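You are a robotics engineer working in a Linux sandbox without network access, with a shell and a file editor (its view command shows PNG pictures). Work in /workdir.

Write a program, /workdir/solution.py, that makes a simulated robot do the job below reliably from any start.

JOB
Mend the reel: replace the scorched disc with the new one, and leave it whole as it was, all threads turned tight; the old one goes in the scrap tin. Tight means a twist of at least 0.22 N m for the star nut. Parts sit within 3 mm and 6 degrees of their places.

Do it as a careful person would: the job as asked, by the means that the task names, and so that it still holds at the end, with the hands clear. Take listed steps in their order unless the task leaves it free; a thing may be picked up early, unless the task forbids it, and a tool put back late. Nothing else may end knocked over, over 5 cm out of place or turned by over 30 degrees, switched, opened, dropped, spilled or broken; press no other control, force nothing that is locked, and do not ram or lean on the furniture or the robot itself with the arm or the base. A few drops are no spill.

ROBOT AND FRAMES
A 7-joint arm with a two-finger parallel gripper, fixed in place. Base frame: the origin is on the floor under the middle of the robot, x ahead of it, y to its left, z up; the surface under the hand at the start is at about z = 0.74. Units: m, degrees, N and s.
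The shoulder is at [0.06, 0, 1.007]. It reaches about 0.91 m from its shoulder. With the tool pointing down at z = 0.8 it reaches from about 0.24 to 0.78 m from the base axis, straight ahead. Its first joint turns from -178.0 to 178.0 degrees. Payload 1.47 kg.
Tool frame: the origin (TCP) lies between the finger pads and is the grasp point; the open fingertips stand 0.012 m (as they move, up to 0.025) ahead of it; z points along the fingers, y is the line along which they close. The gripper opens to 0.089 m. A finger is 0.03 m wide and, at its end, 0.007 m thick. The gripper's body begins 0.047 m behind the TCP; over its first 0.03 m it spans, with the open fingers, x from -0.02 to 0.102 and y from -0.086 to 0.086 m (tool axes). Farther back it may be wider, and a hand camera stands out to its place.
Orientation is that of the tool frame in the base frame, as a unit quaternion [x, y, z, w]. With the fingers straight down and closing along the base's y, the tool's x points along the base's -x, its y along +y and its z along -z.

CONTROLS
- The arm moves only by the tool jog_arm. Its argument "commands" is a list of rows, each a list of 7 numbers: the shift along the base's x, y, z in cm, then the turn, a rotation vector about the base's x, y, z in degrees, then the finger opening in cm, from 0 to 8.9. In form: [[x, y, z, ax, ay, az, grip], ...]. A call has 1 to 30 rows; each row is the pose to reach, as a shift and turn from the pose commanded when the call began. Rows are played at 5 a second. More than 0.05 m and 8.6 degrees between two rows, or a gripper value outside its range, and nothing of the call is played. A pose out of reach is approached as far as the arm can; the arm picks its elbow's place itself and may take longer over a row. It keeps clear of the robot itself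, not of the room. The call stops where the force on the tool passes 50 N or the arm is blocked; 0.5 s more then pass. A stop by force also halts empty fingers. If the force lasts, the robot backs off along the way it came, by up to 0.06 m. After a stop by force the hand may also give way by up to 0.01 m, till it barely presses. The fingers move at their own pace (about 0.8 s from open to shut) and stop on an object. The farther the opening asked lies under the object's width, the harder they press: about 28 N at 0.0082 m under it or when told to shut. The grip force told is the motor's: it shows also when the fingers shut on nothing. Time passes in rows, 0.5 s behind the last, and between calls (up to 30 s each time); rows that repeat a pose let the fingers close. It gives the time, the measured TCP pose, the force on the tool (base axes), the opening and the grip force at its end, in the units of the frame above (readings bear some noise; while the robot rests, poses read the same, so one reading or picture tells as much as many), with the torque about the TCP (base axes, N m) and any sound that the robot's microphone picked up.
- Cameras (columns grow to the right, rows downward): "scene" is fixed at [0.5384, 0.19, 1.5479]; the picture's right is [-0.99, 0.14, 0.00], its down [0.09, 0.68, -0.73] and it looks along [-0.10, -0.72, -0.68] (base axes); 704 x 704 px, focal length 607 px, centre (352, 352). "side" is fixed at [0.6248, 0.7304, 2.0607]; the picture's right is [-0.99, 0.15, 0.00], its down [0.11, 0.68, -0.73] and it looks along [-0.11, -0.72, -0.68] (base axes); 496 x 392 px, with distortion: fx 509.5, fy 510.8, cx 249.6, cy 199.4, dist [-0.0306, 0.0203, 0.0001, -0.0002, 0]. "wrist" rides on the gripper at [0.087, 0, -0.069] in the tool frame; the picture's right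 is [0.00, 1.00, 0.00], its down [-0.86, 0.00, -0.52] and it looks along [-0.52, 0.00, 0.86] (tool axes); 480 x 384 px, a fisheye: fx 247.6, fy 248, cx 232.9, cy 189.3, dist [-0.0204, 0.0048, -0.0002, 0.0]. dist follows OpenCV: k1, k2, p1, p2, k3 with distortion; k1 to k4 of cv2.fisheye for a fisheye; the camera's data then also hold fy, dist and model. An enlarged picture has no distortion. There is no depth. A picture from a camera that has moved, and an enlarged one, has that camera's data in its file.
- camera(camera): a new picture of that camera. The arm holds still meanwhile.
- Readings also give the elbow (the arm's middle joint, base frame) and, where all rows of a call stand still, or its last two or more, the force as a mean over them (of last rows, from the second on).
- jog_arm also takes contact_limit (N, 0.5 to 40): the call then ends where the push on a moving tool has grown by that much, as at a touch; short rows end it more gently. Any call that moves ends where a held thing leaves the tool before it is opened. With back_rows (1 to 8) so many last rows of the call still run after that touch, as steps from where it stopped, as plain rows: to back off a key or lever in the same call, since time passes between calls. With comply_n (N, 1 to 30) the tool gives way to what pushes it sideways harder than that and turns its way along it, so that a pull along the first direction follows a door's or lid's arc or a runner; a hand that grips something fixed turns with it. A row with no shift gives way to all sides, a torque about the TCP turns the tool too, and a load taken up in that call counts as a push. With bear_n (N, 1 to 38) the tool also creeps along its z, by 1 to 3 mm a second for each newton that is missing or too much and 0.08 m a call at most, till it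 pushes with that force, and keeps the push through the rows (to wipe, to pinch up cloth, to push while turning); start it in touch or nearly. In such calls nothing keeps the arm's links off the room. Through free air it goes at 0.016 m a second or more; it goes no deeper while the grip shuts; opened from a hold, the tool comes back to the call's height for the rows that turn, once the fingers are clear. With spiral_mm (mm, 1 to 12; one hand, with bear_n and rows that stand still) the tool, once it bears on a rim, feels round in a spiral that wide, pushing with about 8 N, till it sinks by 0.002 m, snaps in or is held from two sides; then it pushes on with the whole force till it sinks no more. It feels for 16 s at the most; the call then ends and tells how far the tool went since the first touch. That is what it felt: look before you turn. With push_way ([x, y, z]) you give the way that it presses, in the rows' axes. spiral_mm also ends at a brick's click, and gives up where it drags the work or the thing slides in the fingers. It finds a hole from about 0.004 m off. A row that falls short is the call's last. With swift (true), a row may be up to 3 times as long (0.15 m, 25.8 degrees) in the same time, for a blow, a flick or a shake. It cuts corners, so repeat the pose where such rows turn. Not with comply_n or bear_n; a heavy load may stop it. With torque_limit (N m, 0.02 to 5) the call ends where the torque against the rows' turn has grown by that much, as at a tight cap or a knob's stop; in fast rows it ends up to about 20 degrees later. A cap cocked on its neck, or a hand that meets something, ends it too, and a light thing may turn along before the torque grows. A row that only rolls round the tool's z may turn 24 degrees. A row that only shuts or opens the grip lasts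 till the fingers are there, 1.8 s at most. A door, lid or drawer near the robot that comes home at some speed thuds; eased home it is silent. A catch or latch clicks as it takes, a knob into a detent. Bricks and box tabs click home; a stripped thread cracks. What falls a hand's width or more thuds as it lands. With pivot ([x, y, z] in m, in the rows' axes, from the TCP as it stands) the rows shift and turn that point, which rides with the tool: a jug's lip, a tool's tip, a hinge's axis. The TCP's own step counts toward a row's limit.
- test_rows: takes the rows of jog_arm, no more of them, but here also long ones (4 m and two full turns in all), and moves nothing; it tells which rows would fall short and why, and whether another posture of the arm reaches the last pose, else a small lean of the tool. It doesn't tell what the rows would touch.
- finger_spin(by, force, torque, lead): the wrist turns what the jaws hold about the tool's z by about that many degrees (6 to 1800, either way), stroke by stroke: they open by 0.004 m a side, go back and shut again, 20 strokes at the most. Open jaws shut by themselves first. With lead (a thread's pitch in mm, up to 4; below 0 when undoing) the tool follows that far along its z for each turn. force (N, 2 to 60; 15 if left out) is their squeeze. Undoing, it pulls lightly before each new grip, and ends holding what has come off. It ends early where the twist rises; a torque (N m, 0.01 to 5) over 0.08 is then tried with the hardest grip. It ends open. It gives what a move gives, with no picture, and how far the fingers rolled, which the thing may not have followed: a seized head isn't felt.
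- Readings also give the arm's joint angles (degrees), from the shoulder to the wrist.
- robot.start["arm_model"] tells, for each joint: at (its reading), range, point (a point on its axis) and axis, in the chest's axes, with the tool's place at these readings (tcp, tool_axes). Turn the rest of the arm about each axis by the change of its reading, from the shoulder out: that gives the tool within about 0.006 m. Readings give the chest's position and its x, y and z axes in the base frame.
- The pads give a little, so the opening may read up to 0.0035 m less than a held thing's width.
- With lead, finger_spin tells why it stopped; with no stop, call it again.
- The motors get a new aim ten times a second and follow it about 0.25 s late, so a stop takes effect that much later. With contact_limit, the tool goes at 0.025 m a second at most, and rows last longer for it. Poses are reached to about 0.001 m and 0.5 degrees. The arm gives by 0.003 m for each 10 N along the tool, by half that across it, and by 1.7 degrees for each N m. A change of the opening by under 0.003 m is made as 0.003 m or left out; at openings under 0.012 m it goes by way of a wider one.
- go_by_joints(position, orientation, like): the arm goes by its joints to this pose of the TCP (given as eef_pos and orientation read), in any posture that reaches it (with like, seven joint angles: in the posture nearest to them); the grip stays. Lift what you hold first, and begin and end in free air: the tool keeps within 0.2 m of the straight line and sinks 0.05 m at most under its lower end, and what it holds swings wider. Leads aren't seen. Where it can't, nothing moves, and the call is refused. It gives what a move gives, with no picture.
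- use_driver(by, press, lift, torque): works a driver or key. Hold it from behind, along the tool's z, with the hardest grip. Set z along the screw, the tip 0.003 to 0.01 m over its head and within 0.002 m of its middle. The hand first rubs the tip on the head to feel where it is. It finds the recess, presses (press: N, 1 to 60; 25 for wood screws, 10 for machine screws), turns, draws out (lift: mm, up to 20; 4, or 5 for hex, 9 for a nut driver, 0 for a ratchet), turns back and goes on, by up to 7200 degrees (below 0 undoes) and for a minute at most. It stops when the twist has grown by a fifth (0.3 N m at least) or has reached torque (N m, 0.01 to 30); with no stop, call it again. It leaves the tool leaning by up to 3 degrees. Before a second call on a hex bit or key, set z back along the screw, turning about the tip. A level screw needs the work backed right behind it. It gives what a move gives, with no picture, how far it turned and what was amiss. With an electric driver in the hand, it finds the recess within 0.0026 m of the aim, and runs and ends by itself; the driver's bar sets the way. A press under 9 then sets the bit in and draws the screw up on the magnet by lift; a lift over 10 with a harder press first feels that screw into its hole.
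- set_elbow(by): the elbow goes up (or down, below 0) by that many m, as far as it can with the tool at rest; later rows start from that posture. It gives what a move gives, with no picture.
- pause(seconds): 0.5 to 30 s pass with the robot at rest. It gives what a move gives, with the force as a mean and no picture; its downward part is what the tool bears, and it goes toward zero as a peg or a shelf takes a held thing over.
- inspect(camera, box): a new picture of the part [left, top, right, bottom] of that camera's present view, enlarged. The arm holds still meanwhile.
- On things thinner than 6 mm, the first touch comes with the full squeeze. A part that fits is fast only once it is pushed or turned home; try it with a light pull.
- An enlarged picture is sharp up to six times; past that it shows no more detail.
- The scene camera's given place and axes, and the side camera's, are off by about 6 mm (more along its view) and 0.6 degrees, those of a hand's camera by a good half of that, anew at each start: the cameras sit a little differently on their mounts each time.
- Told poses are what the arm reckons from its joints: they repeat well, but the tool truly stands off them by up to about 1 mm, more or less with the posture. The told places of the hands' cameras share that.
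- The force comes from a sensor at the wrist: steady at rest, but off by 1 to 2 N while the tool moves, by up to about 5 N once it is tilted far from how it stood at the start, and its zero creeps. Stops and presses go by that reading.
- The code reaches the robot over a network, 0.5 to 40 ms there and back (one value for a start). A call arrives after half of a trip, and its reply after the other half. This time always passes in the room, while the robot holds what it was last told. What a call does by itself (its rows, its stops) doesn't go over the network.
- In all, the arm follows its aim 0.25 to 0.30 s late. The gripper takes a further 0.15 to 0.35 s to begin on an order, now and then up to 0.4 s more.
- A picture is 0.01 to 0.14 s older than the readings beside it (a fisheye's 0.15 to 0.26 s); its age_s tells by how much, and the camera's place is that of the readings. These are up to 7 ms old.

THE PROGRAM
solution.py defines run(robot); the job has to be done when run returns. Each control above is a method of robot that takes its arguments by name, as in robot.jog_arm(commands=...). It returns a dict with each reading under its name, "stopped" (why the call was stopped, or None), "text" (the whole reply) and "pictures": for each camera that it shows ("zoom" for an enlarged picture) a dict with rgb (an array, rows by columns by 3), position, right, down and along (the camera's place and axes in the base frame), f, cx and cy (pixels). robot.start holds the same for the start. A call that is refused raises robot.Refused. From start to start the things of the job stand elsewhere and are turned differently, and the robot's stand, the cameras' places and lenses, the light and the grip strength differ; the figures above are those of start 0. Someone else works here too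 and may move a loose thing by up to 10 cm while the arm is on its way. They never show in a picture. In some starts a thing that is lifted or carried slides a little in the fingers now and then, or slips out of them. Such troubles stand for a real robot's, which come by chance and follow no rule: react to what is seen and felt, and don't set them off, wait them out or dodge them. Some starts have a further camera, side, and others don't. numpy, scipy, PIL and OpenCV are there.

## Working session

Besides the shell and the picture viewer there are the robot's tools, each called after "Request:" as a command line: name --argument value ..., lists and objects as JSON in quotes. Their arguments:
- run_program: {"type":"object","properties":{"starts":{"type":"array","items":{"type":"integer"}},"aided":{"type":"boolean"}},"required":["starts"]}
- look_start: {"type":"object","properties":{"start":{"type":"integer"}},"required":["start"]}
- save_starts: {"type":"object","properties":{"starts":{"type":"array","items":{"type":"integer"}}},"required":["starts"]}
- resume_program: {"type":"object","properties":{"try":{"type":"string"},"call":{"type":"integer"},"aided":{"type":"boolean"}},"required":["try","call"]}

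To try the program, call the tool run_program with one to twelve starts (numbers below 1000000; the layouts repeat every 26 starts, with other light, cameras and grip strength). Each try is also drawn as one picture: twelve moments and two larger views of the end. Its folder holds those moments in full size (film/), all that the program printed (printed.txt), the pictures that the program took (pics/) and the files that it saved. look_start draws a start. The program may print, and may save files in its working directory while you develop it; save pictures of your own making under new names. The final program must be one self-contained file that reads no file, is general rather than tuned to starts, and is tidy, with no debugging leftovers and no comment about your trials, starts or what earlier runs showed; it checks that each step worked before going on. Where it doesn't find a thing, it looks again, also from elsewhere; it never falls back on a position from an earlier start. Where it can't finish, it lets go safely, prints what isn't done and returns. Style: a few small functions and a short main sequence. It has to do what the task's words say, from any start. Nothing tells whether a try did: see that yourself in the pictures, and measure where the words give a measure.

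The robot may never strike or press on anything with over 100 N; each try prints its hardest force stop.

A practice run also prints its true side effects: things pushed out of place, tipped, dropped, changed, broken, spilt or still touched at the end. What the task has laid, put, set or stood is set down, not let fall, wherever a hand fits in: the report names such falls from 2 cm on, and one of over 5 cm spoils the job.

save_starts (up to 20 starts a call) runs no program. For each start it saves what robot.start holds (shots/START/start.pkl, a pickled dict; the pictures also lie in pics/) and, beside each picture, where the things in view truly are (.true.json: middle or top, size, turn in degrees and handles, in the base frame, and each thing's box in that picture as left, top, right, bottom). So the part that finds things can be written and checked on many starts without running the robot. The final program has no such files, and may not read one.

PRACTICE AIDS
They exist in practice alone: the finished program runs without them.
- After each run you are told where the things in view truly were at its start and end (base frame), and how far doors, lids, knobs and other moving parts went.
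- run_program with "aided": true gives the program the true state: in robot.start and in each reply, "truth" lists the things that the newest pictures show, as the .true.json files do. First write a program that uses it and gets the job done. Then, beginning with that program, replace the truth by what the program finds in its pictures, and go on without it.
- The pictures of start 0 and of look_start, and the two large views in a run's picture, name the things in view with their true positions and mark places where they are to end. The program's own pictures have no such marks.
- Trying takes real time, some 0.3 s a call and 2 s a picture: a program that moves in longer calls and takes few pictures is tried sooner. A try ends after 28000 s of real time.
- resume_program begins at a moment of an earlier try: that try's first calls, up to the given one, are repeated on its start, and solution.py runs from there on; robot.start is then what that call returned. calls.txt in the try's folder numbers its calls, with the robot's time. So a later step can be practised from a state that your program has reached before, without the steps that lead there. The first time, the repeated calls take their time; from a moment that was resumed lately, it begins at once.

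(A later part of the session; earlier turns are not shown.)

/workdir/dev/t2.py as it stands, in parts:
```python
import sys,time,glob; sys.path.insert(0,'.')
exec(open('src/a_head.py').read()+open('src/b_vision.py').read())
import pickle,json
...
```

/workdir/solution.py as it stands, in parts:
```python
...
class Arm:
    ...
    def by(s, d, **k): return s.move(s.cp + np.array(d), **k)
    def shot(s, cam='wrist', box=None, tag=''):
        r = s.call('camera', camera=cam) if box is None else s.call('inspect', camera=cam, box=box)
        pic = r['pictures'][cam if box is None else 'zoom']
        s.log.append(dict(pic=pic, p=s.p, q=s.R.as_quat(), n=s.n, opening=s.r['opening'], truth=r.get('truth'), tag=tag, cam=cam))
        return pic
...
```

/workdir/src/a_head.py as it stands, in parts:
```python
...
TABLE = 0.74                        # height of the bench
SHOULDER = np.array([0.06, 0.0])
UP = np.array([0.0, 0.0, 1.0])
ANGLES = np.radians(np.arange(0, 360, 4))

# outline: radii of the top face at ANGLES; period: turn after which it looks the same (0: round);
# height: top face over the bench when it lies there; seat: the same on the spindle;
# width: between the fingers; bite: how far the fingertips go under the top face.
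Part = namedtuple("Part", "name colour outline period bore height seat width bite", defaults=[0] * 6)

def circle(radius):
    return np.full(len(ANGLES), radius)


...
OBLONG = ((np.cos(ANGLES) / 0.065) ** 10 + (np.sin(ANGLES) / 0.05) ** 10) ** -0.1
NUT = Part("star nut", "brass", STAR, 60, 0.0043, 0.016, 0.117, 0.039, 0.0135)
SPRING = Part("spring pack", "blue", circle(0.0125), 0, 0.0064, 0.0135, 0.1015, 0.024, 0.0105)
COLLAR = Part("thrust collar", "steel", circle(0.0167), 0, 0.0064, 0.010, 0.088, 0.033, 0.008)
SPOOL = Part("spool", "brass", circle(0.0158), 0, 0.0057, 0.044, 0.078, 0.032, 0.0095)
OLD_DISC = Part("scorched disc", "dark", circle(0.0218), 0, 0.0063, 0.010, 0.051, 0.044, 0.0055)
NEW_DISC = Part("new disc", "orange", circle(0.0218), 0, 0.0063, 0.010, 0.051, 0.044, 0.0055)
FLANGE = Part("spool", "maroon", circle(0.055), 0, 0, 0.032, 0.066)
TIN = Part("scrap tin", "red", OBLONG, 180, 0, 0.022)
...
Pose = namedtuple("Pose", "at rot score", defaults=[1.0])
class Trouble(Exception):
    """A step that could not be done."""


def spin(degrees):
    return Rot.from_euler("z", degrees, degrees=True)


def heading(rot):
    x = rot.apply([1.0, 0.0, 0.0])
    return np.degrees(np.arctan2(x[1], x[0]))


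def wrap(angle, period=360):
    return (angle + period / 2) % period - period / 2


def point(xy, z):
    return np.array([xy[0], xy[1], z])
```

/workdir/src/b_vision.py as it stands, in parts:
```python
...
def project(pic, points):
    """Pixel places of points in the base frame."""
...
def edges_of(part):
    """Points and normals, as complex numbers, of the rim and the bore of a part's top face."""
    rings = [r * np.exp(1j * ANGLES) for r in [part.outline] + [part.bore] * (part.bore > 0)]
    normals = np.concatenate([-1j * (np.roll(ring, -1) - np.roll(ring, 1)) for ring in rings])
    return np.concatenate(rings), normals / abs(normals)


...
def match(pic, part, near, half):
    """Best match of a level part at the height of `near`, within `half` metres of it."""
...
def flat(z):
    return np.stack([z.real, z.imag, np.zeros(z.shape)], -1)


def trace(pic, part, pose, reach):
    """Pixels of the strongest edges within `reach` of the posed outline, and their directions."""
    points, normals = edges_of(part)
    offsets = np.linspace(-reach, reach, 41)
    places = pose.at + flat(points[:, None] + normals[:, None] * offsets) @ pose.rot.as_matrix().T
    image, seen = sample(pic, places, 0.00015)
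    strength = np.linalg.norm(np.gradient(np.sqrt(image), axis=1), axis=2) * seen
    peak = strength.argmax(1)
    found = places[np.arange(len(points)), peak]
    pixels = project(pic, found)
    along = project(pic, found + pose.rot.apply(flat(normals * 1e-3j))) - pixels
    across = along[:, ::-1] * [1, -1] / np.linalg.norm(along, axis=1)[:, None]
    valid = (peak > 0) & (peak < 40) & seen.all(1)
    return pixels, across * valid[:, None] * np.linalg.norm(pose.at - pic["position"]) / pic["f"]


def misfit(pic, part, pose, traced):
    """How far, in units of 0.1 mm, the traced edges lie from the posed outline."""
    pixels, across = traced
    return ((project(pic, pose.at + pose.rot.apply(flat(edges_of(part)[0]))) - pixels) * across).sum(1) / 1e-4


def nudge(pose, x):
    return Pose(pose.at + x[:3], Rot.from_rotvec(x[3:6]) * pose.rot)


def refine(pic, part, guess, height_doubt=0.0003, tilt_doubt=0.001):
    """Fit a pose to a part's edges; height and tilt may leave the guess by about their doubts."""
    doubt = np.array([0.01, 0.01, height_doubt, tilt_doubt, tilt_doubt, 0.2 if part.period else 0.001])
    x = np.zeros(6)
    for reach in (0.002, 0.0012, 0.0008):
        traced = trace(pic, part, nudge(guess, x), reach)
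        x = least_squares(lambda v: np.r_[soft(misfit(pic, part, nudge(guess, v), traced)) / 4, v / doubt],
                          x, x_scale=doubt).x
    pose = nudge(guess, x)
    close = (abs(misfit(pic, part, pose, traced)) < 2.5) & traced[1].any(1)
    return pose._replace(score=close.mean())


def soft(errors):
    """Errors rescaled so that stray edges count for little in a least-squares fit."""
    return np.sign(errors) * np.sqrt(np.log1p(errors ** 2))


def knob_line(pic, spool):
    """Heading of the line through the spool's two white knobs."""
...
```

```bash
cd /workdir && python3 - <<'E'
import re
p='src/a_head.py'; s=open(p).read()
s=s.replace('SHOULDER = np.array([0.06, 0.0])','SHOULDER = np.array([0.06, 0.0, 1.007])')
s=s.replace('STAR, 60, 0.0043','STAR, 60, 0.0042').replace('circle(0.0125)','circle(0.0127)').replace('circle(0.0167)','circle(0.0168)').replace('circle(0.0158), 0, 0.0057','circle(0.0159), 0, 0.0057').replace('circle(0.0218), 0, 0.0063','circle(0.0219), 0, 0.0064')
s=s.replace('''UP = np.array([0.0, 0.0, 1.0])
''','''UP = np.array([0.0, 0.0, 1.0])
CRUISE = TABLE + 0.18               # tool height at which a held spool clears the spindle
PITCH = 0.00125                     # of the spindle's thread
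STROKE = 240                        # degrees that the wrist turns the nut in one grip
TIGHT = 0.33                        # N m
TRIES = 8
''')
s=s.replace('''    """A step that could not be done."""
''','''    """A step that could not be done."""


class Slip(Trouble):
    """A step that may work when the part is looked for and taken again."""
''')
open(p,'w').write(s)
p='src/b_vision.py'; s=open(p).read()
s=s.replace('''    """Points and normals, as complex numbers, of the rim and the bore of a part's top face."""
    rings = [r * np.exp(1j * ANGLES) for r in [part.outline] + [part.bore] * (part.bore > 0)]''','''    """Points and outward normals, as complex numbers, of the rim and bore of a part's top face."""
    rings = [part.outline * np.exp(1j * ANGLES)] + [part.bore * np.exp(-1j * ANGLES)] * (part.bore > 0)''')
s=s.replace('''    """Pixels of the strongest edges within `reach` of the posed outline, and their directions."""''','''    """Pixels of the strongest edges within `reach` of the posed outline, their directions and weights."""''')
s=s.replace('''    valid = (peak > 0) & (peak < 40) & seen.all(1)
    return pixels, across * valid[:, None] * np.linalg.norm(pose.at - pic["position"]) / pic["f"]
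''','''    view = pose.at - pic["position"]
    shows_chamfer = pose.rot.apply(flat(normals)) @ view < -0.25 * np.linalg.norm(view)
    weights = ((peak > 0) & (peak < 40) & seen.all(1)) * np.where(shows_chamfer, 0.3, 1.0)
    return pixels, across * np.linalg.norm(view) / pic["f"], weights
''')
s=s.replace('''    """How far, in units of 0.1 mm, the traced edges lie from the posed outline."""
    pixels, across = traced
    return ((project(pic, pose.at + pose.rot.apply(flat(edges_of(part)[0]))) - pixels) * across).sum(1) / 1e-4
''','''    """Gaps between the traced edges and the posed outline, scaled so that stray ones count little."""
    pixels, across, weights = traced
    gaps = ((project(pic, pose.at + pose.rot.apply(flat(edges_of(part)[0]))) - pixels) * across).sum(1) / 1e-4
    return weights * np.sign(gaps) * np.sqrt(np.log1p(gaps ** 2)) / 4
''')
s=s.replace('''np.r_[soft(misfit(pic, part, nudge(guess, v), traced)) / 4, v / doubt],
                          x, x_scale=doubt).x''','''np.r_[misfit(pic, part, nudge(guess, v), traced), v / doubt], x, x_scale=doubt).x''')
s=s.replace('''    close = (abs(misfit(pic, part, pose, traced)) < 2.5) & traced[1].any(1)
    return pose._replace(score=close.mean())


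def soft(errors):
    """Errors rescaled so that stray edges count for little in a least-squares fit."""
    return np.sign(errors) * np.sqrt(np.log1p(errors ** 2))
''','''    weights = traced[2]
    return pose._replace(score=np.mean(abs(misfit(pic, part, pose, traced)) < 0.35 * weights))
''')
s+='''
def remount(pic, mount):
    """A hand-camera picture with its camera shifted and turned by `mount`, in the tool's axes."""
    tool = pic["tool"]
    turn = Rot.from_rotvec(tool.apply(mount[3:]))
    axes = {name: turn.apply(pic[name]) for name in ("right", "down", "along")}
    return {**pic, **axes, "position": pic["position"] + tool.apply(mount[:3])}


def fit_mount(views, nut):
    """The hand camera's mounting error and the nut's pose that explain all views of the nut."""
    doubt = np.array([0.02, 0.02, 0.0001, 0.001, 0.001, 0.2] + [0.004] * 3 + [0.006] * 3)
    x = np.zeros(12)
    poses = [refine(pic, NUT, match(pic, NUT, nut.at, 0.025)._replace(rot=nut.rot), 0.004, 0.01) for pic in views]
    traces = [trace(pic, NUT, pose, 0.0008) for pic, pose in zip(views, poses)]

    def errors(v):
        gaps = [misfit(remount(pic, v[6:]), NUT, nudge(nut, v), traced) for pic, traced in zip(views, traces)]
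        return np.concatenate(gaps + [v / doubt])

    def offsets(v):
        gaps = [project(remount(pic, v[6:]), nut.at + v[:3]) - project(pic, pose.at) for pic, pose in zip(views, poses)]
        return np.concatenate(gaps + [v / doubt])

    x = least_squares(offsets, x, x_scale=doubt).x
    for _ in range(3):
        x = least_squares(errors, x, x_scale=doubt).x
        traces = [trace(remount(pic, x[6:]), NUT, nudge(nut, x), 0.0008) for pic in views]
    agreement = min(np.mean(abs(gaps) < 0.35 * traced[2])
                    for gaps, traced in zip(np.split(errors(x)[:-12], len(views)), traces))
    return x[6:], nudge(nut, x)._replace(score=agreement)

'''
open(p,'w').write(s)
E
cat > src/c_arm.py <<'E'

# ---------------------------------------------------------------- moving

def down(yaw, lean=0):
    """The tool pointing down, with its camera side at heading `yaw`, leaning about its y axis."""
    return spin(yaw) * Rot.from_euler("xy", [180, 0], degrees=True) * Rot.from_euler("y", lean, degrees=True)


def bearing(at):
    return np.degrees(np.arctan2(at[1] - SHOULDER[1], at[0] - SHOULDER[0]))


def wrist_angle(at, rot):
    return wrap(bearing(at) - heading(rot))


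def reaches(at, rot):
    """Whether the arm's wrist, which is set back and inward from the tool, gets there."""
    axis, out = rot.apply(UP), at - SHOULDER
    side = out - (out @ axis) * axis
    return np.linalg.norm(out - 0.247 * axis - 0.076 * side / np.linalg.norm(side)) < 0.645


def within_reach(at, rot):
    """The nearest place at that height, towards the robot, that the tool gets to."""
    inward = spin(bearing(at)).apply([-0.002, 0, 0])
    return next((at + n * inward for n in range(200) if reaches(at + n * inward, rot)), at)


def grasp_depth(part):
    """How far a held part's top face lies ahead of the TCP; the fingertips advance as they close."""
    return np.sqrt(0.055 ** 2 - (part.width / 2 - 0.009) ** 2) - 0.03 - part.bite


class Arm:
    """The robot, with the commanded pose kept track of and the hand camera calibrated."""

    def __init__(self, robot):
        self.robot, self.reading = robot, robot.start
        self.at, self.rot = self.measured()
        self.grip = 0.089
        self.mount = np.zeros(6)
        self.held = None

    def measured(self):
        return np.array(self.reading["eef_pos"]), Rot.from_quat(self.reading["orientation"])

    @property
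    def force(self):
        return np.array(self.reading.get("mean force", self.reading["ft_force"]))

    def call(self, name, **arguments):
        reply = getattr(self.robot, name)(**arguments)
        if "eef_pos" in reply:
            self.reading = reply
        return reply

    def unfold(self, at, rot):
        """Go through free air to a pose, in the plain elbow-up posture."""
        self.call("go_by_joints", position=at.tolist(), orientation=rot.as_quat().tolist(),
                  like=[float(bearing(at)), 10, 0, 95, 0, 75, float(wrist_angle(at, rot))])
        self.at, self.rot = at, rot

    def move(self, at=None, rot=None, grip=None, pace=0.04, roll=8, pivot=(0, 0, 0), hold=0, **limits):
        """Go straight to a pose, turning about the tool point `pivot`. Returns why it stopped, if it did."""
        at, rot = self.at if at is None else at, self.rot if rot is None else rot
        self.grip = self.grip if grip is None else min(grip, 0.089)
        at0, rot0 = self.at, self.rot
        yaw = wrap(bearing(at) - bearing(at0)) - wrist_angle(at, rot) + wrist_angle(at0, rot0)
        tilt = ((spin(yaw) * rot0).inv() * rot).as_rotvec()
        start, end = at0 + rot0.apply(pivot), at + rot.apply(pivot)

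        def on_the_way(share):
            turned = spin(share * yaw) * rot0 * Rot.from_rotvec(share * tilt)
            return start + share * (end - start) - turned.apply(pivot), turned

        count = np.ceil(max(1, np.linalg.norm(end - start) / pace, abs(yaw) / roll + np.linalg.norm(tilt) / 0.14))
        shares = np.r_[np.arange(1, count + 1) / count, np.ones(hold)]
        for batch in np.array_split(shares, np.ceil(len(shares) / 30)):
            rows = [[*(100 * (p - self.at)), *(r * self.rot.inv()).as_rotvec(degrees=True), 100 * self.grip]
                    for p, r in map(on_the_way, batch)]
            reply = self.call("jog_arm", commands=np.array(rows).tolist(), **limits)
            self.at, self.rot = on_the_way(batch[-1])
            stopped = reply["stopped"] or ("out of reach" in reply["text"] and "out of reach")
            if stopped:
                self.at, self.rot = self.measured()
                return stopped
        if np.linalg.norm(self.force) < 1.5:
            self.at = (self.at + self.measured()[0]) / 2
        return None

    def shift(self, height, **options):
        return self.move(self.at + height * UP, **options)

    def travel(self, at, rot, grip=None):
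        """Go to a pose by way of the cruising height, unless it is close by."""
        legs = [(at, rot)]
        if np.linalg.norm((at - self.at)[:2]) > 0.02 or (rot * self.rot.inv()).magnitude() > 0.3:
            legs = [(within_reach(point(self.at, max(CRUISE, self.at[2])), self.rot), self.rot),
                    (within_reach(point(at, max(CRUISE, at[2])), rot), rot)] + legs
        for place, turn in legs:
            if np.linalg.norm(place - self.at) > 0.0005 or (turn * self.rot.inv()).magnitude() > 0.005 or grip:
                stopped, grip = self.move(place, turn, grip), None
                if stopped:
                    raise Slip(f"the way was cut short ({stopped})")

    def picture(self, camera="wrist", centre=None, half=0.0):
        """A new picture, enlarged to `half` metres round `centre` if that is given."""
        self.call("pause", seconds=0.5)
        if centre is None:
            pic = self.call("camera", camera=camera)["pictures"][camera]
        else:
            pic = self.call("inspect", camera=camera, box=self.box(centre, half))["pictures"]["zoom"]
        return remount({**pic, "tool": self.measured()[1]}, self.mount) if camera == "wrist" else pic

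    def box(self, centre, half):
        """The part of the hand camera's view that shows `half` metres round a point."""
        start = self.robot.start
        at, rot = self.measured()
        as_at_start = start["eef_pos"] + (Rot.from_quat(start["orientation"]) * rot.inv()).apply(
            centre + flat(half * np.exp(1j * ANGLES)) - at)
        pixels = project(start["pictures"]["wrist"], as_at_start)
        size = start["pictures"]["wrist"]["rgb"].shape[1::-1]
        low = np.clip(pixels.min(0) - 8, 0, np.array(size) - 40)
        return [int(v) for v in (*low, *np.clip(pixels.max(0) + 8, low + 40, size))]

E
cat > src/d_job.py <<'E'

# ---------------------------------------------------------------- the bench

class Bench:
    """Where the reel stands, and where each loose part was last seen."""

    def __init__(self, nut, knobs):
        self.axis = point(nut.at, TABLE)
        self.back = bearing(nut.at) + wrap(knobs + 90 - bearing(nut.at), 180)
        self.home = down(self.back + 90)
        self.seen = {part.name: self.seat(part) for part in (SPRING, COLLAR, SPOOL, OLD_DISC)}
        self.seen[NUT.name] = nut

    def seat(self, part):
        return Pose(self.axis + part.seat * UP, spin(self.back + 90))

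    def on_spindle(self, pose):
        return np.linalg.norm((pose.at - self.axis)[:2]) < 0.005

    def obstacles(self, but=None):
        """Points on the upper edges of everything but that part."""
        ring = flat(np.exp(1j * ANGLES))
        board = ring / np.maximum(abs(ring[:, :1]) / 0.092, abs(ring[:, 1:2]) / 0.08) + [0.015, 0, 0.02]
        points = [self.axis + spin(self.back).apply(board), self.axis + 0.06 * ring + 0.04 * UP,
                  self.axis + 0.005 * ring + NUT.seat * UP]
        for part in (NUT, SPRING, COLLAR, FLANGE, OLD_DISC, NEW_DISC, TIN):
            pose = self.seen.get(part.name)
            if pose and part.name != but:
                points.append(pose.at + pose.rot.apply(ring * part.outline[:, None]))
        return np.concatenate(points)

    def free_spot(self, part):
        """The nearest clear place for a part on the robot's side of the reel."""
        room = 0.05 + (FLANGE if part is SPOOL else part).outline.max()
        offsets = np.mgrid[-0.25:0.001:0.01, -0.25:0.251:0.01, 0:1].reshape(3, -1).T
        spots = self.axis + spin(self.back).apply(offsets)
        gaps = np.linalg.norm(spots[:, None, :2] - self.obstacles(part.name)[:, :2], axis=2).min(1)
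        distance = np.linalg.norm(offsets, axis=1)
        far = np.linalg.norm((spots - SHOULDER)[:, :2], axis=1)
        cost = distance + 10 * np.maximum(room - gaps, 0) + (distance < 0.1) + (far < 0.36) + (far > 0.66)
        return Pose(spots[cost.argmin()] + part.height * UP, spin(self.back + 90))

    def grip_turn(self, part, pose):
        """The tool's orientation for taking a part there, with fingers and body clear of the rest."""
        if self.on_spindle(pose) and part not in (NUT, SPOOL):
            return self.home
        period = 180 if part is SPOOL else part.period or 10
        first = heading(pose.rot) if period > 10 else self.back + 90
        at = pose.at + grasp_depth(part) * UP
        others = self.obstacles(part.name) - at

        def cost(rot):
            x, y, z = rot.inv().apply(others).T
            fingers = np.hypot(np.maximum(abs(x) - 0.015, 0), np.maximum(abs(y) - part.width / 2 - 0.02, 0))
            body = np.hypot(np.maximum(abs(x - 0.045) - 0.065, 0), np.maximum(abs(y) - 0.086, 0))
            pinch = (np.maximum(0.01 - fingers, 0) * (z < 0.03)).max()
            bump = (np.maximum(0.02 - body, 0) * (z < -0.035)).max()
            corners = at + rot.apply([[a, b, -0.047] for a in (-0.03, 0.11) for b in (-0.086, 0.086)])
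            behind = max(0, spin(-self.back).apply(corners - self.axis)[:, 0].max() - 0.11)
            awkward = (abs(wrist_angle(at, rot)) > 160) + (not reaches(at + 0.06 * UP, rot))
            return 20 * (pinch + bump) + behind + awkward + 0.02 * (1 + rot.apply(UP)[2]) ** 0.5 * 20 \
                + 0.005 * (rot * self.home.inv()).magnitude()

        leans = [0] if reaches(at + 0.06 * UP, self.home) else range(-24, 25, 2)
        return min((down(yaw, lean) for yaw in first + np.arange(0, 360, period) for lean in leans), key=cost)


def survey(arm):
    """Find the reel, and calibrate the hand camera on its nut from two opposite sides."""
    for camera in [*arm.robot.start["pictures"]] * 2:
        guess = match(arm.picture(camera), FLANGE, point(SHOULDER + [0.4, 0, 0], TABLE + FLANGE.seat), 0.65)
        if guess.score < 0.4:
            continue
        rot, nut = down(bearing(guess.at) + 90), point(guess.at, TABLE + NUT.seat)
        arm.unfold(point(SHOULDER + spin(bearing(nut)).apply([0.48, 0, 0]), 1.05), rot)
        arm.move(within_reach(nut + 0.11 * UP, rot), grip=0.089)
        pic = arm.picture(centre=nut, half=0.1)
        nut = match(pic, NUT, nut, 0.08)
        if nut.score < 0.6:
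            continue
        views, yaw = [], bearing(nut.at) + wrap(knob_line(pic, point(nut.at, TABLE + SPOOL.seat)) - bearing(nut.at) - 90, 180) + 90
        for height, side in ((0.06, 180), (0.012, 180), (0.012, 0), (0.06, 0)):
            arm.move(nut.at + height * UP, down(yaw + side), roll=20 if len(views) == 2 else 8)
            views.append(arm.picture(centre=nut.at, half=0.05))
        arm.mount, nut = fit_mount(views, refine(pic, NUT, nut))
        if nut.score > 0.6:
            spool = point(nut.at, TABLE + SPOOL.seat)
            return Bench(nut, knob_line(remount(views[-1], arm.mount), spool))
        arm.mount = np.zeros(6)
        arm.shift(0.05)
    raise Trouble("the reel was not found")


def glance(arm, bench, parts):
    """Note from the fixed camera where these things now lie on the bench."""
    pic = arm.picture("scene")
    for part in parts:
        pose = match(pic, part, bench.axis + part.height * UP, 0.5)
        if pose.score > 0.7:
            bench.seen[part.name] = pose


def guesses(arm, bench, part):
    """Places to look for a part: where it was last, then what the cameras show from several sides."""
    if part.name in bench.seen:
        yield bench.seen[part.name]
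    last = bench.seen.get(part.name, bench.seat(part)).at
    shape = FLANGE if part is SPOOL else part
    for side, place in ((90, last), (-90, last), (90, bench.axis), (-90, bench.axis)):
        rot = down(bearing(place) + side)
        arm.travel(within_reach(point(place, TABLE + 0.26), rot), rot, None if arm.held else 0.089)
        found = []
        for camera in arm.robot.start["pictures"]:
            pic = arm.picture(camera)
            found.append(max((match(pic, shape, point(place, TABLE + shape.height + lift), 0.4)
                              for lift in (0, 0.02, 0.04, 0.066)), key=lambda pose: pose.score))
        for pose in sorted(found, key=lambda pose: -pose.score):
            if pose.score > 0.5:
                yield pose._replace(at=pose.at + (part.height - shape.height) * UP)


def look(arm, bench, part, guess):
    """A part's exact pose near the guess, from where the hand is; None if it is not there."""
    size = part.outline.max()
    pic = arm.picture(centre=guess.at, half=0.06 + size * (part is TIN))
    pose = match(pic, part, guess.at, 0.05)
    if pose.score < 0.5:
        return None
    if part is not TIN:
        pose = refine(pic, part, pose)
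    if part is SPOOL:
        pose = pose._replace(rot=spin(knob_line(pic, pose.at)))
    bench.seen[part.name] = pose
    return pose


def find(arm, bench, part):
    """Hover over a part, wherever it now is, and return its pose."""
    for pose in guesses(arm, bench, part):
        for _ in range(4):
            rot = bench.grip_turn(part, pose)
            arm.travel(within_reach(point(pose.at, max(pose.at[2] + 0.06, TABLE + 0.085)), rot), rot,
                       part.width + 0.02)
            before, pose = pose, look(arm, bench, part, pose)
            if pose is None:
                break
            turn = (bench.grip_turn(part, pose) * rot.inv()).magnitude()
            if np.linalg.norm(pose.at - before.at) < 0.006 and turn < 0.3:
                return pose
    raise Trouble(f"the {part.name} was not found")


# ---------------------------------------------------------------- handling

def close_on(arm, part):
    arm.move(grip=part.width - 0.01, hold=1)
    if abs(arm.reading["opening"] - part.width) > 0.004:
        arm.move(grip=part.width + 0.016)
        raise Slip(f"the fingers missed the {part.name}")
    arm.held = part


def let_go(arm, part):
    arm.move(grip=part.width + 0.016)
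    arm.held = None


def take(arm, bench, part):
    pose = find(arm, bench, part)
    if bench.on_spindle(pose) and part is not NUT:
        pose = pose._replace(at=point(bench.axis, pose.at[2]))
    rot = bench.grip_turn(part, pose)
    at = pose.at - rot.apply(grasp_depth(part) * UP)
    arm.move(within_reach(at + 0.03 * UP, rot), rot, part.width + 0.016)
    if arm.move(at, pace=0.005, contact_limit=4):
        raise Slip(f"something is in the way of the {part.name}")
    close_on(arm, part)
    if arm.shift(0.02, pace=0.01):
        raise Slip(f"the {part.name} did not come up")


def in_hand(arm, part):
    """The held part's pose in the tool frame."""
    if abs(arm.reading["opening"] - part.width) > 0.006:
        raise Slip(f"the {part.name} left the fingers")
    at, rot = arm.measured()
    top = at + rot.apply(grasp_depth(part) * UP)
    pic = arm.picture(centre=top, half=0.048 if part is SPOOL else part.outline.max() + 0.012)
    guess = match(pic, part, top, 0.015)
    pose = refine(pic, part, guess, 0.0005, 0.1)
    if np.linalg.norm(pose.at - top) > 0.0012:
        pose = refine(pic, part, guess, 0.005, 0.2)
    if part is SPOOL:
        pose = pose._replace(rot=spin(heading(rot) + wrap(knob_line(pic, pose.at) - heading(rot), 180) - heading(pose.rot)) * pose.rot)
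    at, rot = arm.measured()
    return Pose(rot.inv().apply(pose.at - at), rot.inv() * pose.rot, pose.score)


def bring(arm, part, top, rot):
    """Hold the part level over a place, its top face at `top`. Returns its pose in the tool frame."""
    arm.travel(within_reach(top - rot.apply(grasp_depth(part) * UP), rot), rot)
    held = in_hand(arm, part)
    level = Rot.align_vectors([UP], [(rot * held.rot).apply(UP)])[0]
    if level.magnitude() > 0.03:
        rot = level * rot
    arm.move(top - rot.apply(held.at), rot)
    return held


def lower(arm, held, height):
    """Lower the held part till it rests. Returns how far its top face then is over `height`."""
    for _ in range(4):
        gap = (arm.at + arm.rot.apply(held.at))[2] - height
        start = arm.force
        stopped = arm.shift(-gap - 0.003, pace=0.005, contact_limit=3)
        gap = (arm.at + arm.rot.apply(held.at))[2] - height
        if gap < 0.0015 or not stopped:
            break
        arm.move(arm.at + point((arm.force - start) * 0.0002, 0.0005))
    return gap


def lay(arm, bench, part, spot, rot):
    held = bring(arm, part, spot.at + 0.03 * UP, rot)
    lower(arm, held, spot.at[2])
    bench.seen[part.name] = Pose(arm.at + arm.rot.apply(held.at), arm.rot * held.rot)
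    let_go(arm, part)
    arm.move(within_reach(arm.at + 0.05 * UP, arm.rot))


def park(arm, bench, part):
    lay(arm, bench, part, bench.free_spot(part), bench.home)


def scrap(arm, bench, part):
    for tin in guesses(arm, bench, TIN):
        rot = bench.grip_turn(part, tin._replace(at=tin.at + 0.02 * UP))
        arm.travel(within_reach(point(tin.at, TABLE + 0.16), rot), rot)
        tin = look(arm, bench, TIN, tin)
        if tin:
            break
    else:
        raise Trouble("the scrap tin was not found")
    spot = Pose(point(tin.at, TABLE + 0.004 + part.height), tin.rot)
    lay(arm, bench, part, spot, bench.grip_turn(part, spot))


def fit(arm, bench, part):
    seat = bench.seat(part)
    held = bring(arm, part, bench.axis + (NUT.seat + part.height + 0.008) * UP, bench.home)
    bench.seen[part.name] = seat
    gap = lower(arm, held, seat.at[2])
    if gap > 0.002:
        raise Slip(f"the {part.name} stuck {1000 * gap:.0f} mm over its seat")
    let_go(arm, part)
    arm.move(point(arm.at, CRUISE))


def turn_nut(arm, held, to, extra=0.0, **options):
    """Turn the nut about the spindle to a wrist angle, following the thread and `extra` metres more."""
    turn = wrist_angle(arm.at, arm.rot) - to
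    rot = spin(turn) * arm.rot
    at = arm.at + arm.rot.apply(held.at) - rot.apply(held.at) + (turn / 360 * PITCH + extra) * UP
    return arm.move(at, rot, pivot=held.at, **options)


def regrip(arm, bench, to):
    """Open, roll back by whole flats to about that wrist angle, and close on the nut again."""
    let_go(arm, NUT)
    turn = 60 * np.round((wrist_angle(arm.at, arm.rot) - to) / 60)
    arm.move(point(bench.axis, arm.at[2]), down(heading(arm.rot) + turn), roll=20)
    close_on(arm, NUT)


def nut_is_caught(arm):
    """Whether the thread holds the nut against a light pull."""
    arm.call("pause", seconds=0.5)
    before = arm.force[2]
    arm.shift(0.002, pace=0.001, hold=2)
    caught = arm.force[2] < before - 2.5
    if caught:
        arm.shift(-0.002)
    return caught


def unscrew(arm, bench):
    pose = bench.seen[NUT.name]
    centred = Pose(grasp_depth(NUT) * UP, None)
    yaw = bearing(pose.at) - STROKE / 2
    arm.move(pose.at + 0.04 * UP, down(yaw + wrap(heading(pose.rot) - yaw, 60)), NUT.width + 0.016)
    if arm.move(pose.at + grasp_depth(NUT) * UP, pace=0.005, contact_limit=4):
        raise Slip("something is in the way of the star nut")
    close_on(arm, NUT)
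    for _ in range(16):
        turn_nut(arm, centred, -STROKE / 2, roll=20)
        if not nut_is_caught(arm) and not arm.shift(0.015, pace=0.003, contact_limit=5):
            return
        regrip(arm, bench, STROKE / 2)
    raise Trouble("the star nut does not come off")


def twist(arm):
    return np.mean([arm.call("pause", seconds=0.5)["torque"][2] for _ in range(4)])


def screw_on(arm, bench, part):
    held = bring(arm, NUT, bench.axis + (NUT.seat + NUT.height + 0.008) * UP, down(bearing(bench.axis) + STROKE / 2))
    zero = twist(arm)
    arm.shift(-0.025, pace=0.002, contact_limit=3)
    turn_nut(arm, held, STROKE / 2, roll=12)
    if not nut_is_caught(arm):
        raise Slip("the star nut did not catch the thread")
    centred = Pose(grasp_depth(NUT) * UP, None)
    for _ in range(60):
        if wrist_angle(arm.at, arm.rot) > STROKE / 2 - 2:
            regrip(arm, bench, -STROKE / 2)
        elif not turn_nut(arm, centred, STROKE / 2, roll=15, torque_limit=0.15):
            continue
        else:
            for _ in range(12):
                if twist(arm) - zero > TIGHT or arm.reading["opening"] > NUT.width + 0.002:
                    let_go(arm, NUT)
                    return
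                turn_nut(arm, centred, wrist_angle(arm.at, arm.rot) + 4)
    raise Trouble("the star nut did not get tight")


def shift_part(arm, bench, part, put):
    """Take a part and put it somewhere; after a slip, look for it and begin again."""
    for _ in range(TRIES):
        try:
            if arm.held is not part:
                take(arm, bench, part)
            return put(arm, bench, part)
        except Slip as slip:
            print(f"{slip}; trying again")
            if arm.held and abs(arm.reading["opening"] - part.width) < 0.006:
                arm.move(point(arm.at, CRUISE))
                park(arm, bench, part)
            else:
                arm.held = None
                bench.seen[part.name] = bench.seen[part.name]
    raise Trouble(f"the {part.name} could not be moved")


def run(robot):
    arm = Arm(robot)
    bench = survey(arm)
    glance(arm, bench, (TIN, NEW_DISC))
    unscrew(arm, bench)
    for part in (NUT, SPRING, COLLAR, SPOOL):
        shift_part(arm, bench, part, park)
    shift_part(arm, bench, OLD_DISC, scrap)
    for part in (NEW_DISC, SPOOL, COLLAR, SPRING):
        shift_part(arm, bench, part, fit)
    shift_part(arm, bench, NUT, screw_on)
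    arm.move(within_reach(arm.at + 0.1 * UP, arm.rot), grip=0.089)
E
cat > src/z_dev.py <<'E'


# ======== development harness ========
import pickle, time, traceback, sys as _sys
np.set_printoptions(precision=4, suppress=True, linewidth=200)
_LOG = []; _STATE = {'n': 0, 'truth': {}, 'reply': None}
def _fmt(v):
    if isinstance(v, Pose): return 'Pose(%s ypr=%s s=%.2f)' % (np.round(v.at * 1000, 1), None if v.rot is None else np.round(v.rot.as_euler('ZYX', degrees=True), 1), v.score)
    if isinstance(v, Part): return v.name
    if isinstance(v, Rot): return 'R%s' % np.round(v.as_euler('ZYX', degrees=True), 1)
    if isinstance(v, (Arm, Bench, dict)): return '.'
    if isinstance(v, (tuple, list)): return '(' + ','.join(_fmt(x) for x in v) + ')'
    if isinstance(v, float): return '%.4f' % v
    return getattr(v, '__name__', None) or str(v)
def _traced(name):
    f = globals()[name]
    def g(*a, **k):
        if name in ('shift_part', 'unscrew', 'survey'): print('=====', name, _fmt(a))
        r = f(*a, **k)
        print('   >', name, _fmt([x for x in a if not isinstance(x, (Arm, Bench, dict))]), '->', _fmt(r))
        return r
    g.__name__ = name
    globals()[name] = g
class _Proxy:
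    def __init__(s, robot): s.robot = robot; s.start = robot.start; s.Refused = robot.Refused
    def __getattr__(s, name):
        def f(**k):
            r = getattr(s.robot, name)(**k); _STATE['n'] += 1
            info = {a: b for a, b in k.items() if a not in ('commands', 'orientation', 'position', 'like')}
            if 'commands' in k: info['rows'] = len(k['commands']); info['last'] = np.round(k['commands'][-1], 2).tolist()
            if r.get('pictures'):
                for c, pic in r['pictures'].items():
                    _LOG.append(dict(n=_STATE['n'], cam=k.get('camera'), pic=pic, p=r.get('eef_pos'), q=r.get('orientation'), opening=r.get('opening'), truth=r.get('truth'), who=_sys._getframe(3).f_code.co_name))
            if 'eef_pos' in r and name not in ('camera', 'inspect'):
                print(_STATE['n'], 't%.0f' % r['t'], name, info, 'p', np.round(np.array(r['eef_pos']) * 1000, 1), 'yaw %.1f' % heading(Rot.from_quat(r['orientation'])), 'j7', r['joint angles'][6], 'F', r.get('mean force', r['ft_force']), 'Tz', r['torque'][2], 'o', r['opening'], r['stopped'] or '', ' '.join(l for l in r['text'].split('\n') if 'sound' in l or 'heard' in l or 'reach' in l))
            else: print(_STATE['n'], name, info)
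            for t in r.get('truth') or []:
                c = t.get('centre', t.get('top')); key = (tuple(c), t.get('yaw'), t.get('tilt'))
                if r.get('pictures') and _STATE['truth'].get(t['name']) != key:
                    _STATE['truth'][t['name']] = key; print('      T', t['name'], c, 'yaw', t.get('yaw'), 'tilt', t.get('tilt'), t.get('foot_top_z'))
            return r
        return f
for _n in ('survey', 'match', 'refine', 'fit_mount', 'knob_line', 'look', 'find', 'in_hand', 'lower', 'twist', 'nut_is_caught', 'shift_part', 'unscrew'):
    if _n in globals(): _traced(_n)
_run = run
def run(robot):
    try:
        _run(_Proxy(robot))
    except Exception:
        traceback.print_exc(file=_sys.stdout)
    finally:
        for e in _LOG: e['pic'] = {k: (cv2.imencode('.png', v)[1] if k == 'rgb' else v) for k, v in e['pic'].items()}
        pickle.dump(_LOG, open('log.pkl', 'wb'))
E
cat > build.sh <<'E'
#!/bin/bash
cd /workdir; cat src/a_head.py src/b_vision.py src/c_arm.py src/d_job.py > solution.py
[ "$1" = dev ] && cat src/z_dev.py >> solution.py
python3 -c "import solution"
E
chmod +x build.sh; ./build.sh dev; python3 dev/t2.py | cut -c1-170 | awk 'NR<45'; python3 - <<'E'
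from solution import *
print(down(30).as_matrix().round(2), (Rot.from_euler('z', 30 - 180, degrees=True) * Rot.from_quat([0, 1, 0, 0])).as_matrix().round(2))
E
```

```text
004 0 None star nut h 0.062 [0.52 0.48 0.  ] 0.89 | [ 0.36  0.08 -0.01] 0.34 | [ 0.39 -0.38  0.57] [29.96  0.49 -1.94] 0.33 t 0.03 0.26 -181.9
004 1 None star nut h 0.062 [ 0.52 -0.64  0.  ] 0.86 | [ 0.12 -0.08  0.02] 0.85 | [ 0.14 -0.44  0.54] [30.03  0.04 -0.36] 0.87 t 0.03 0.06 -183.2
004 2 None star nut h 0.024 [0.52 0.48 0.  ] 0.90 | [ 0.09  0.79 -0.01] 0.31 | [ 0.19 -0.31  1.07] [30.68  0.81 -1.7 ] 0.38 t 0.03 0.09 -181.5
004 3 None star nut h 0.024 [0.52 0.48 0.  ] 0.86 | [0.19 0.36 0.13] 0.91 | [ 0.15 -0.06  0.53] [30.25  0.33  0.41] 0.93 t 0.03 0.06 -181.6
008 0 held star nut h 0.011 [0.52 0.48 0.  ] 0.78 | [ 1.1   0.27 -0.01] 0.96 | [ 1.1   0.28 -0.  ] [30.93 -0.08  0.02] 0.96 t 0.03 0.04 
008 1 put star nut h 0.010 [0.52 0.48 0.  ] 0.95 | [0.74 0.38 0.02] 1.00 | [ 0.73  0.39 -0.01] [30.23 -0.15  0.15] 1.00 t 0.03 0.04 
008 2 above star nut h 0.051 [0.52 0.48 0.  ] 0.90 | [ 0.86 -0.05 -0.1 ] 1.00 | [ 0.87  0.44 -0.73] [30.16  0.02  0.09] 0.99 t 0.03 0.04 
008 3 reel spring pack h 0.079 [1.82 0.45 0.  ] 0.74 | [1.79 1.17 0.04] 0.48 | [1.77 0.79 0.45] [ 0.01 -0.85  1.27] 0.62 t 0.01 0.07 
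008 5 grip spring pack h 0.014 [-0.72  0.45  0.  ] 0.56 | [-0.24  0.86  0.05] 0.48 | [-0.32  2.68 -1.6 ] [ 0.01 -0.32  2.79] 0.55 t 0.01 0.05 
008 6 held spring pack h 0.013 [-0.08  0.45  0.  ] 0.89 | [ 0.34 -0.28 -0.01] 0.77 | [ 0.24  1.56 -1.64] [ 0.   -0.53  1.05] 0.71 t 0.01 0.04 
008 7 put spring pack h 0.014 [-0.08  1.08  0.  ] 0.96 | [0.05 0.73 0.16] 0.68 | [ 0.19 -0.86  1.5 ] [-0.    0.05  0.1 ] 0.93 t 0.01 0.05 
008 8 above spring pack h 0.054 [0.55 0.45 0.  ] 0.80 | [ 0.32 -0.16 -0.08] 0.82 | [ 0.25  0.62 -0.95] [-0.   -0.36 -0.38] 0.72 t 0.01 0.04 
008 9 reel spool h 0.102 [33.62  7.13  0.  ] 0.21 | [33.95  7.5  -0.01] 0.28 | [33.91  7.36  0.55] [-0.01  4.78  0.26] 0.36 t 0.01 0.12 -195.6
008 11 grip spool h 0.026 [ 1.82 -2.41  0.  ] 0.14 | [ 2.54 -3.47 -0.01] 0.41 | [ 2.43 -4.21  1.05] [-0.01  1.42  0.46] 0.36 t 0.01 0.06 -181.2
008 12 held thrust collar h 0.016 [-0.88  0.2   0.  ] 0.89 | [-0.55  0.37  0.09] 0.69 | [-0.51  0.13  0.14] [ 0.   -0.07  0.88] 0.74 t 0.01 0.06 
008 13 put thrust collar h 0.016 [-0.04  1.04  0.  ] 0.97 | [0.07 0.67 0.17] 0.88 | [0.06 0.34 0.45] [-0.   -0.25 -0.03] 0.85 t 0.01 0.04 
008 14 above thrust collar h 0.055 [-0.04  0.2   0.  ] 0.96 | [0.42 1.29 0.02] 0.68 | [0.36 0.65 0.95] [-0.   -0.31 -1.3 ] 0.72 t 0.01 0.05 
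008 15 reel spool h 0.102 [ 1.03 -0.02  0.  ] 0.66 | [0.29 0.24 0.02] 0.43 | [0.21 0.25 0.26] [-0.   -1.41 -0.17] 0.50 t 0.01 0.06 -90.2
008 17 grip spool h 0.014 [ 0.23 -0.82  0.  ] 0.57 | [ 0.65 -0.24  0.01] 0.64 | [ 0.66 -0.06 -0.18] [-0.    0.1   0.42] 0.63 t 0.01 0.04 -90.9
008 18 held spool h 0.015 [-0.57  0.77  0.  ] 0.96 | [-0.32  0.77  0.13] 0.82 | [-0.34  0.58  0.28] [ 0.   -0.43  0.33] 0.78 t 0.01 0.04 -90.4
008 19 put spool h 0.014 [ 0.23 -0.02  0.  ] 0.96 | [-0.08  0.28 -0.02] 0.80 | [-0.1   0.51 -0.23] [ 0.   -0.25  0.37] 0.81 t 0.01 0.03 -90.6
008 20 above spool h 0.055 [ 0.23 -1.61  0.  ] 0.98 | [-0.18 -1.07 -0.14] 0.49 | [-0.14 -0.04 -1.58] [ 0.   -0.58  0.04] 0.55 t 0.01 0.11 -90.6
008 21 reel scorched disc h 0.130 [0.62 1.48 0.  ] 0.66 | [ 0.66  2.33 -0.01] 0.49 | [0.62 2.32 0.11] [-0.02 -1.25 -1.98] 0.51 t 0.01 0.06 
009 0 above scorched disc h 0.056 [0.62 1.48 0.  ] 0.58 | [0.55 1.65 0.14] 0.51 | [ 0.51 -0.31  2.67] [-0.   -0.49 -0.51] 0.69 t 0.01 0.05 
009 1 grip scorched disc h 0.017 [-0.48 -0.71  0.  ] 0.53 | [-0.12  0.11  0.16] 0.67 | [-0.14 -0.22  0.46] [-0.   -0.12 -0.1 ] 0.68 t 0.01 0.03 
009 2 held scorched disc h 0.017 [-1.57 -0.71  0.  ] 0.76 | [-0.52 -0.45  0.03] 0.81 | [-0.51 -0.52  0.03] [ 0.   -0.04  0.14] 0.81 t 0.01 0.04 
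009 3 tin scorched disc h 0.017 [-0.48 -0.72  0.  ] 0.92 | [-0.2  -0.3  -0.02] 0.79 | [-0.17 -1.04  0.71] [-0.   -0.02 -0.8 ] 0.84 t 0.01 0.05 
009 5 grip new disc h 0.025 [-0.48 -0.71  0.  ] 0.76 | [-0.08  0.35 -0.04] 0.62 | [-0.24  1.6  -1.15] [ 0.   -0.54  0.35] 0.61 t 0.01 0.05 
009 6 held new disc h 0.159 [-24.56 -33.56   0.  ] 0.00 | [-24.56 -33.56   0.  ] 0.00 | [-24.56 -33.56   0.  ] [ 0.  0. -0.] 0.00 t 0.01 0.01 
009 10 grip spool h 0.026 [-0.56 -0.02  0.  ] 0.88 | [-0.29  0.48 -0.05] 0.67 | [-0.35  3.18 -2.61] [ 0.01 -0.32  1.8 ] 0.71 t 0.01 0.03 -135.7
009 11 held spool h 0.126 [15.33 25.42  0.  ] 0.21 | [14.43 26.36 -0.  ] 0.32 | [14.4  25.78  0.36] [ 0.01 -1.99  0.6 ] 0.33 t 0.01 0.12 -187.8
009 15 grip thrust collar h 0.025 [-0.04  1.04  0.  ] 0.81 | [0.77 1.01 0.03] 0.72 | [ 0.76  1.26 -0.21] [ 0.   -0.27  0.34] 0.73 t 0.01 0.04 
009 20 grip spring pack h 0.026 [-0.08  1.08  0.  ] 0.70 | [0.19 0.97 0.03] 0.61 | [ 0.13  2.96 -1.86] [-0.    0.34  1.67] 0.63 t 0.01 0.04 
009 21 held spring pack h 0.158 [-24.85 -33.85   0.  ] -0.00 | [-24.85 -33.85   0.  ] 0.00 | [-24.85 -33.85   0.  ] [ 0.  0. -0.] 0.00 t 0.01 0.01 
010 0 above new disc h 0.060 [-0.48 -0.71  0.  ] 0.92 | [ 0.3   0.15 -0.05] 0.42 | [ 0.28 -0.24  0.58] [ 0.    0.29 -1.69] 0.59 t 0.01 0.13 
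010 1 grip new disc h 0.019 [-0.48 -0.71  0.  ] 0.83 | [-0.29  0.04 -0.06] 0.67 | [-0.33 -0.09  0.14] [-0.   -0.23 -0.44] 0.73 t 0.01 0.05 
010 2 held new disc h 0.019 [ 0.62 -0.71  0.  ] 0.64 | [ 0.25 -0.13  0.05] 0.65 | [ 0.18 -0.2   0.07] [ 0.   -0.35  0.1 ] 0.59 t 0.01 0.05 
010 3 fitted new disc h 0.019 [-0.48 -0.71  0.  ] 0.60 | [-0.41 -0.14  0.2 ] 0.58 | [-0.45 -1.18  1.15] [ 0.    0.06 -0.38] 0.63 t 0.01 0.04 
010 4 reel new disc h 0.129 [-0.48 -1.81  0.  ] 0.78 | [-0.48 -1.15  0.09] 0.54 | [-0.5  -1.92  1.58] [-0.    0.25  0.77] 0.64 t 0.01 0.06 
010 5 above spool h 0.055 [-0.56 -1.61  0.  ] 0.97 | [-0.8 -1.5 -0.1] 0.45 | [-0.66 -0.34 -1.64] [-0.   -0.34 -0.04] 0.53 t 0.01 0.06 -90.3
010 6 grip spool h 0.015 [-0.56 -0.02  0.  ] 0.95 | [-0.31  0.    0.05] 0.79 | [-0.33 -0.14  0.17] [-0.   -0.17 -0.02] 0.79 t 0.01 0.04 -134.5
010 7 held spool h 0.015 [-0.56 -0.82  0.  ] 0.95 | [-0.22 -0.14 -0.04] 0.79 | [-0.24  0.1  -0.24] [ 0.   -0.32  0.21] 0.81 t 0.01 0.04 -134.5
010 8 fitted spool h 0.016 [ 0.23 -0.82  0.  ] 0.58 | [ 0.39 -0.29 -0.07] 0.62 | [ 0.4   0.27 -0.61] [ 0.   -0.4   0.82] 0.62 t 0.01 0.04 -90.3
010 9 reel spool h 0.102 [ 0.23 -0.82  0.  ] 0.71 | [ 0.19 -0.67 -0.01] 0.48 | [ 0.2  -1.05  0.79] [-0.   -0.16 -1.18] 0.52 t 0.01 0.05 -90.0
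[[ 0.87  0.5   0.  ]
 [ 0.5  -0.87 -0.  ]
 [ 0.    0.   -1.  ]] [[ 0.87  0.5   0.  ]
 [ 0.5  -0.87  0.  ]
 [ 0.    0.   -1.  ]]
```

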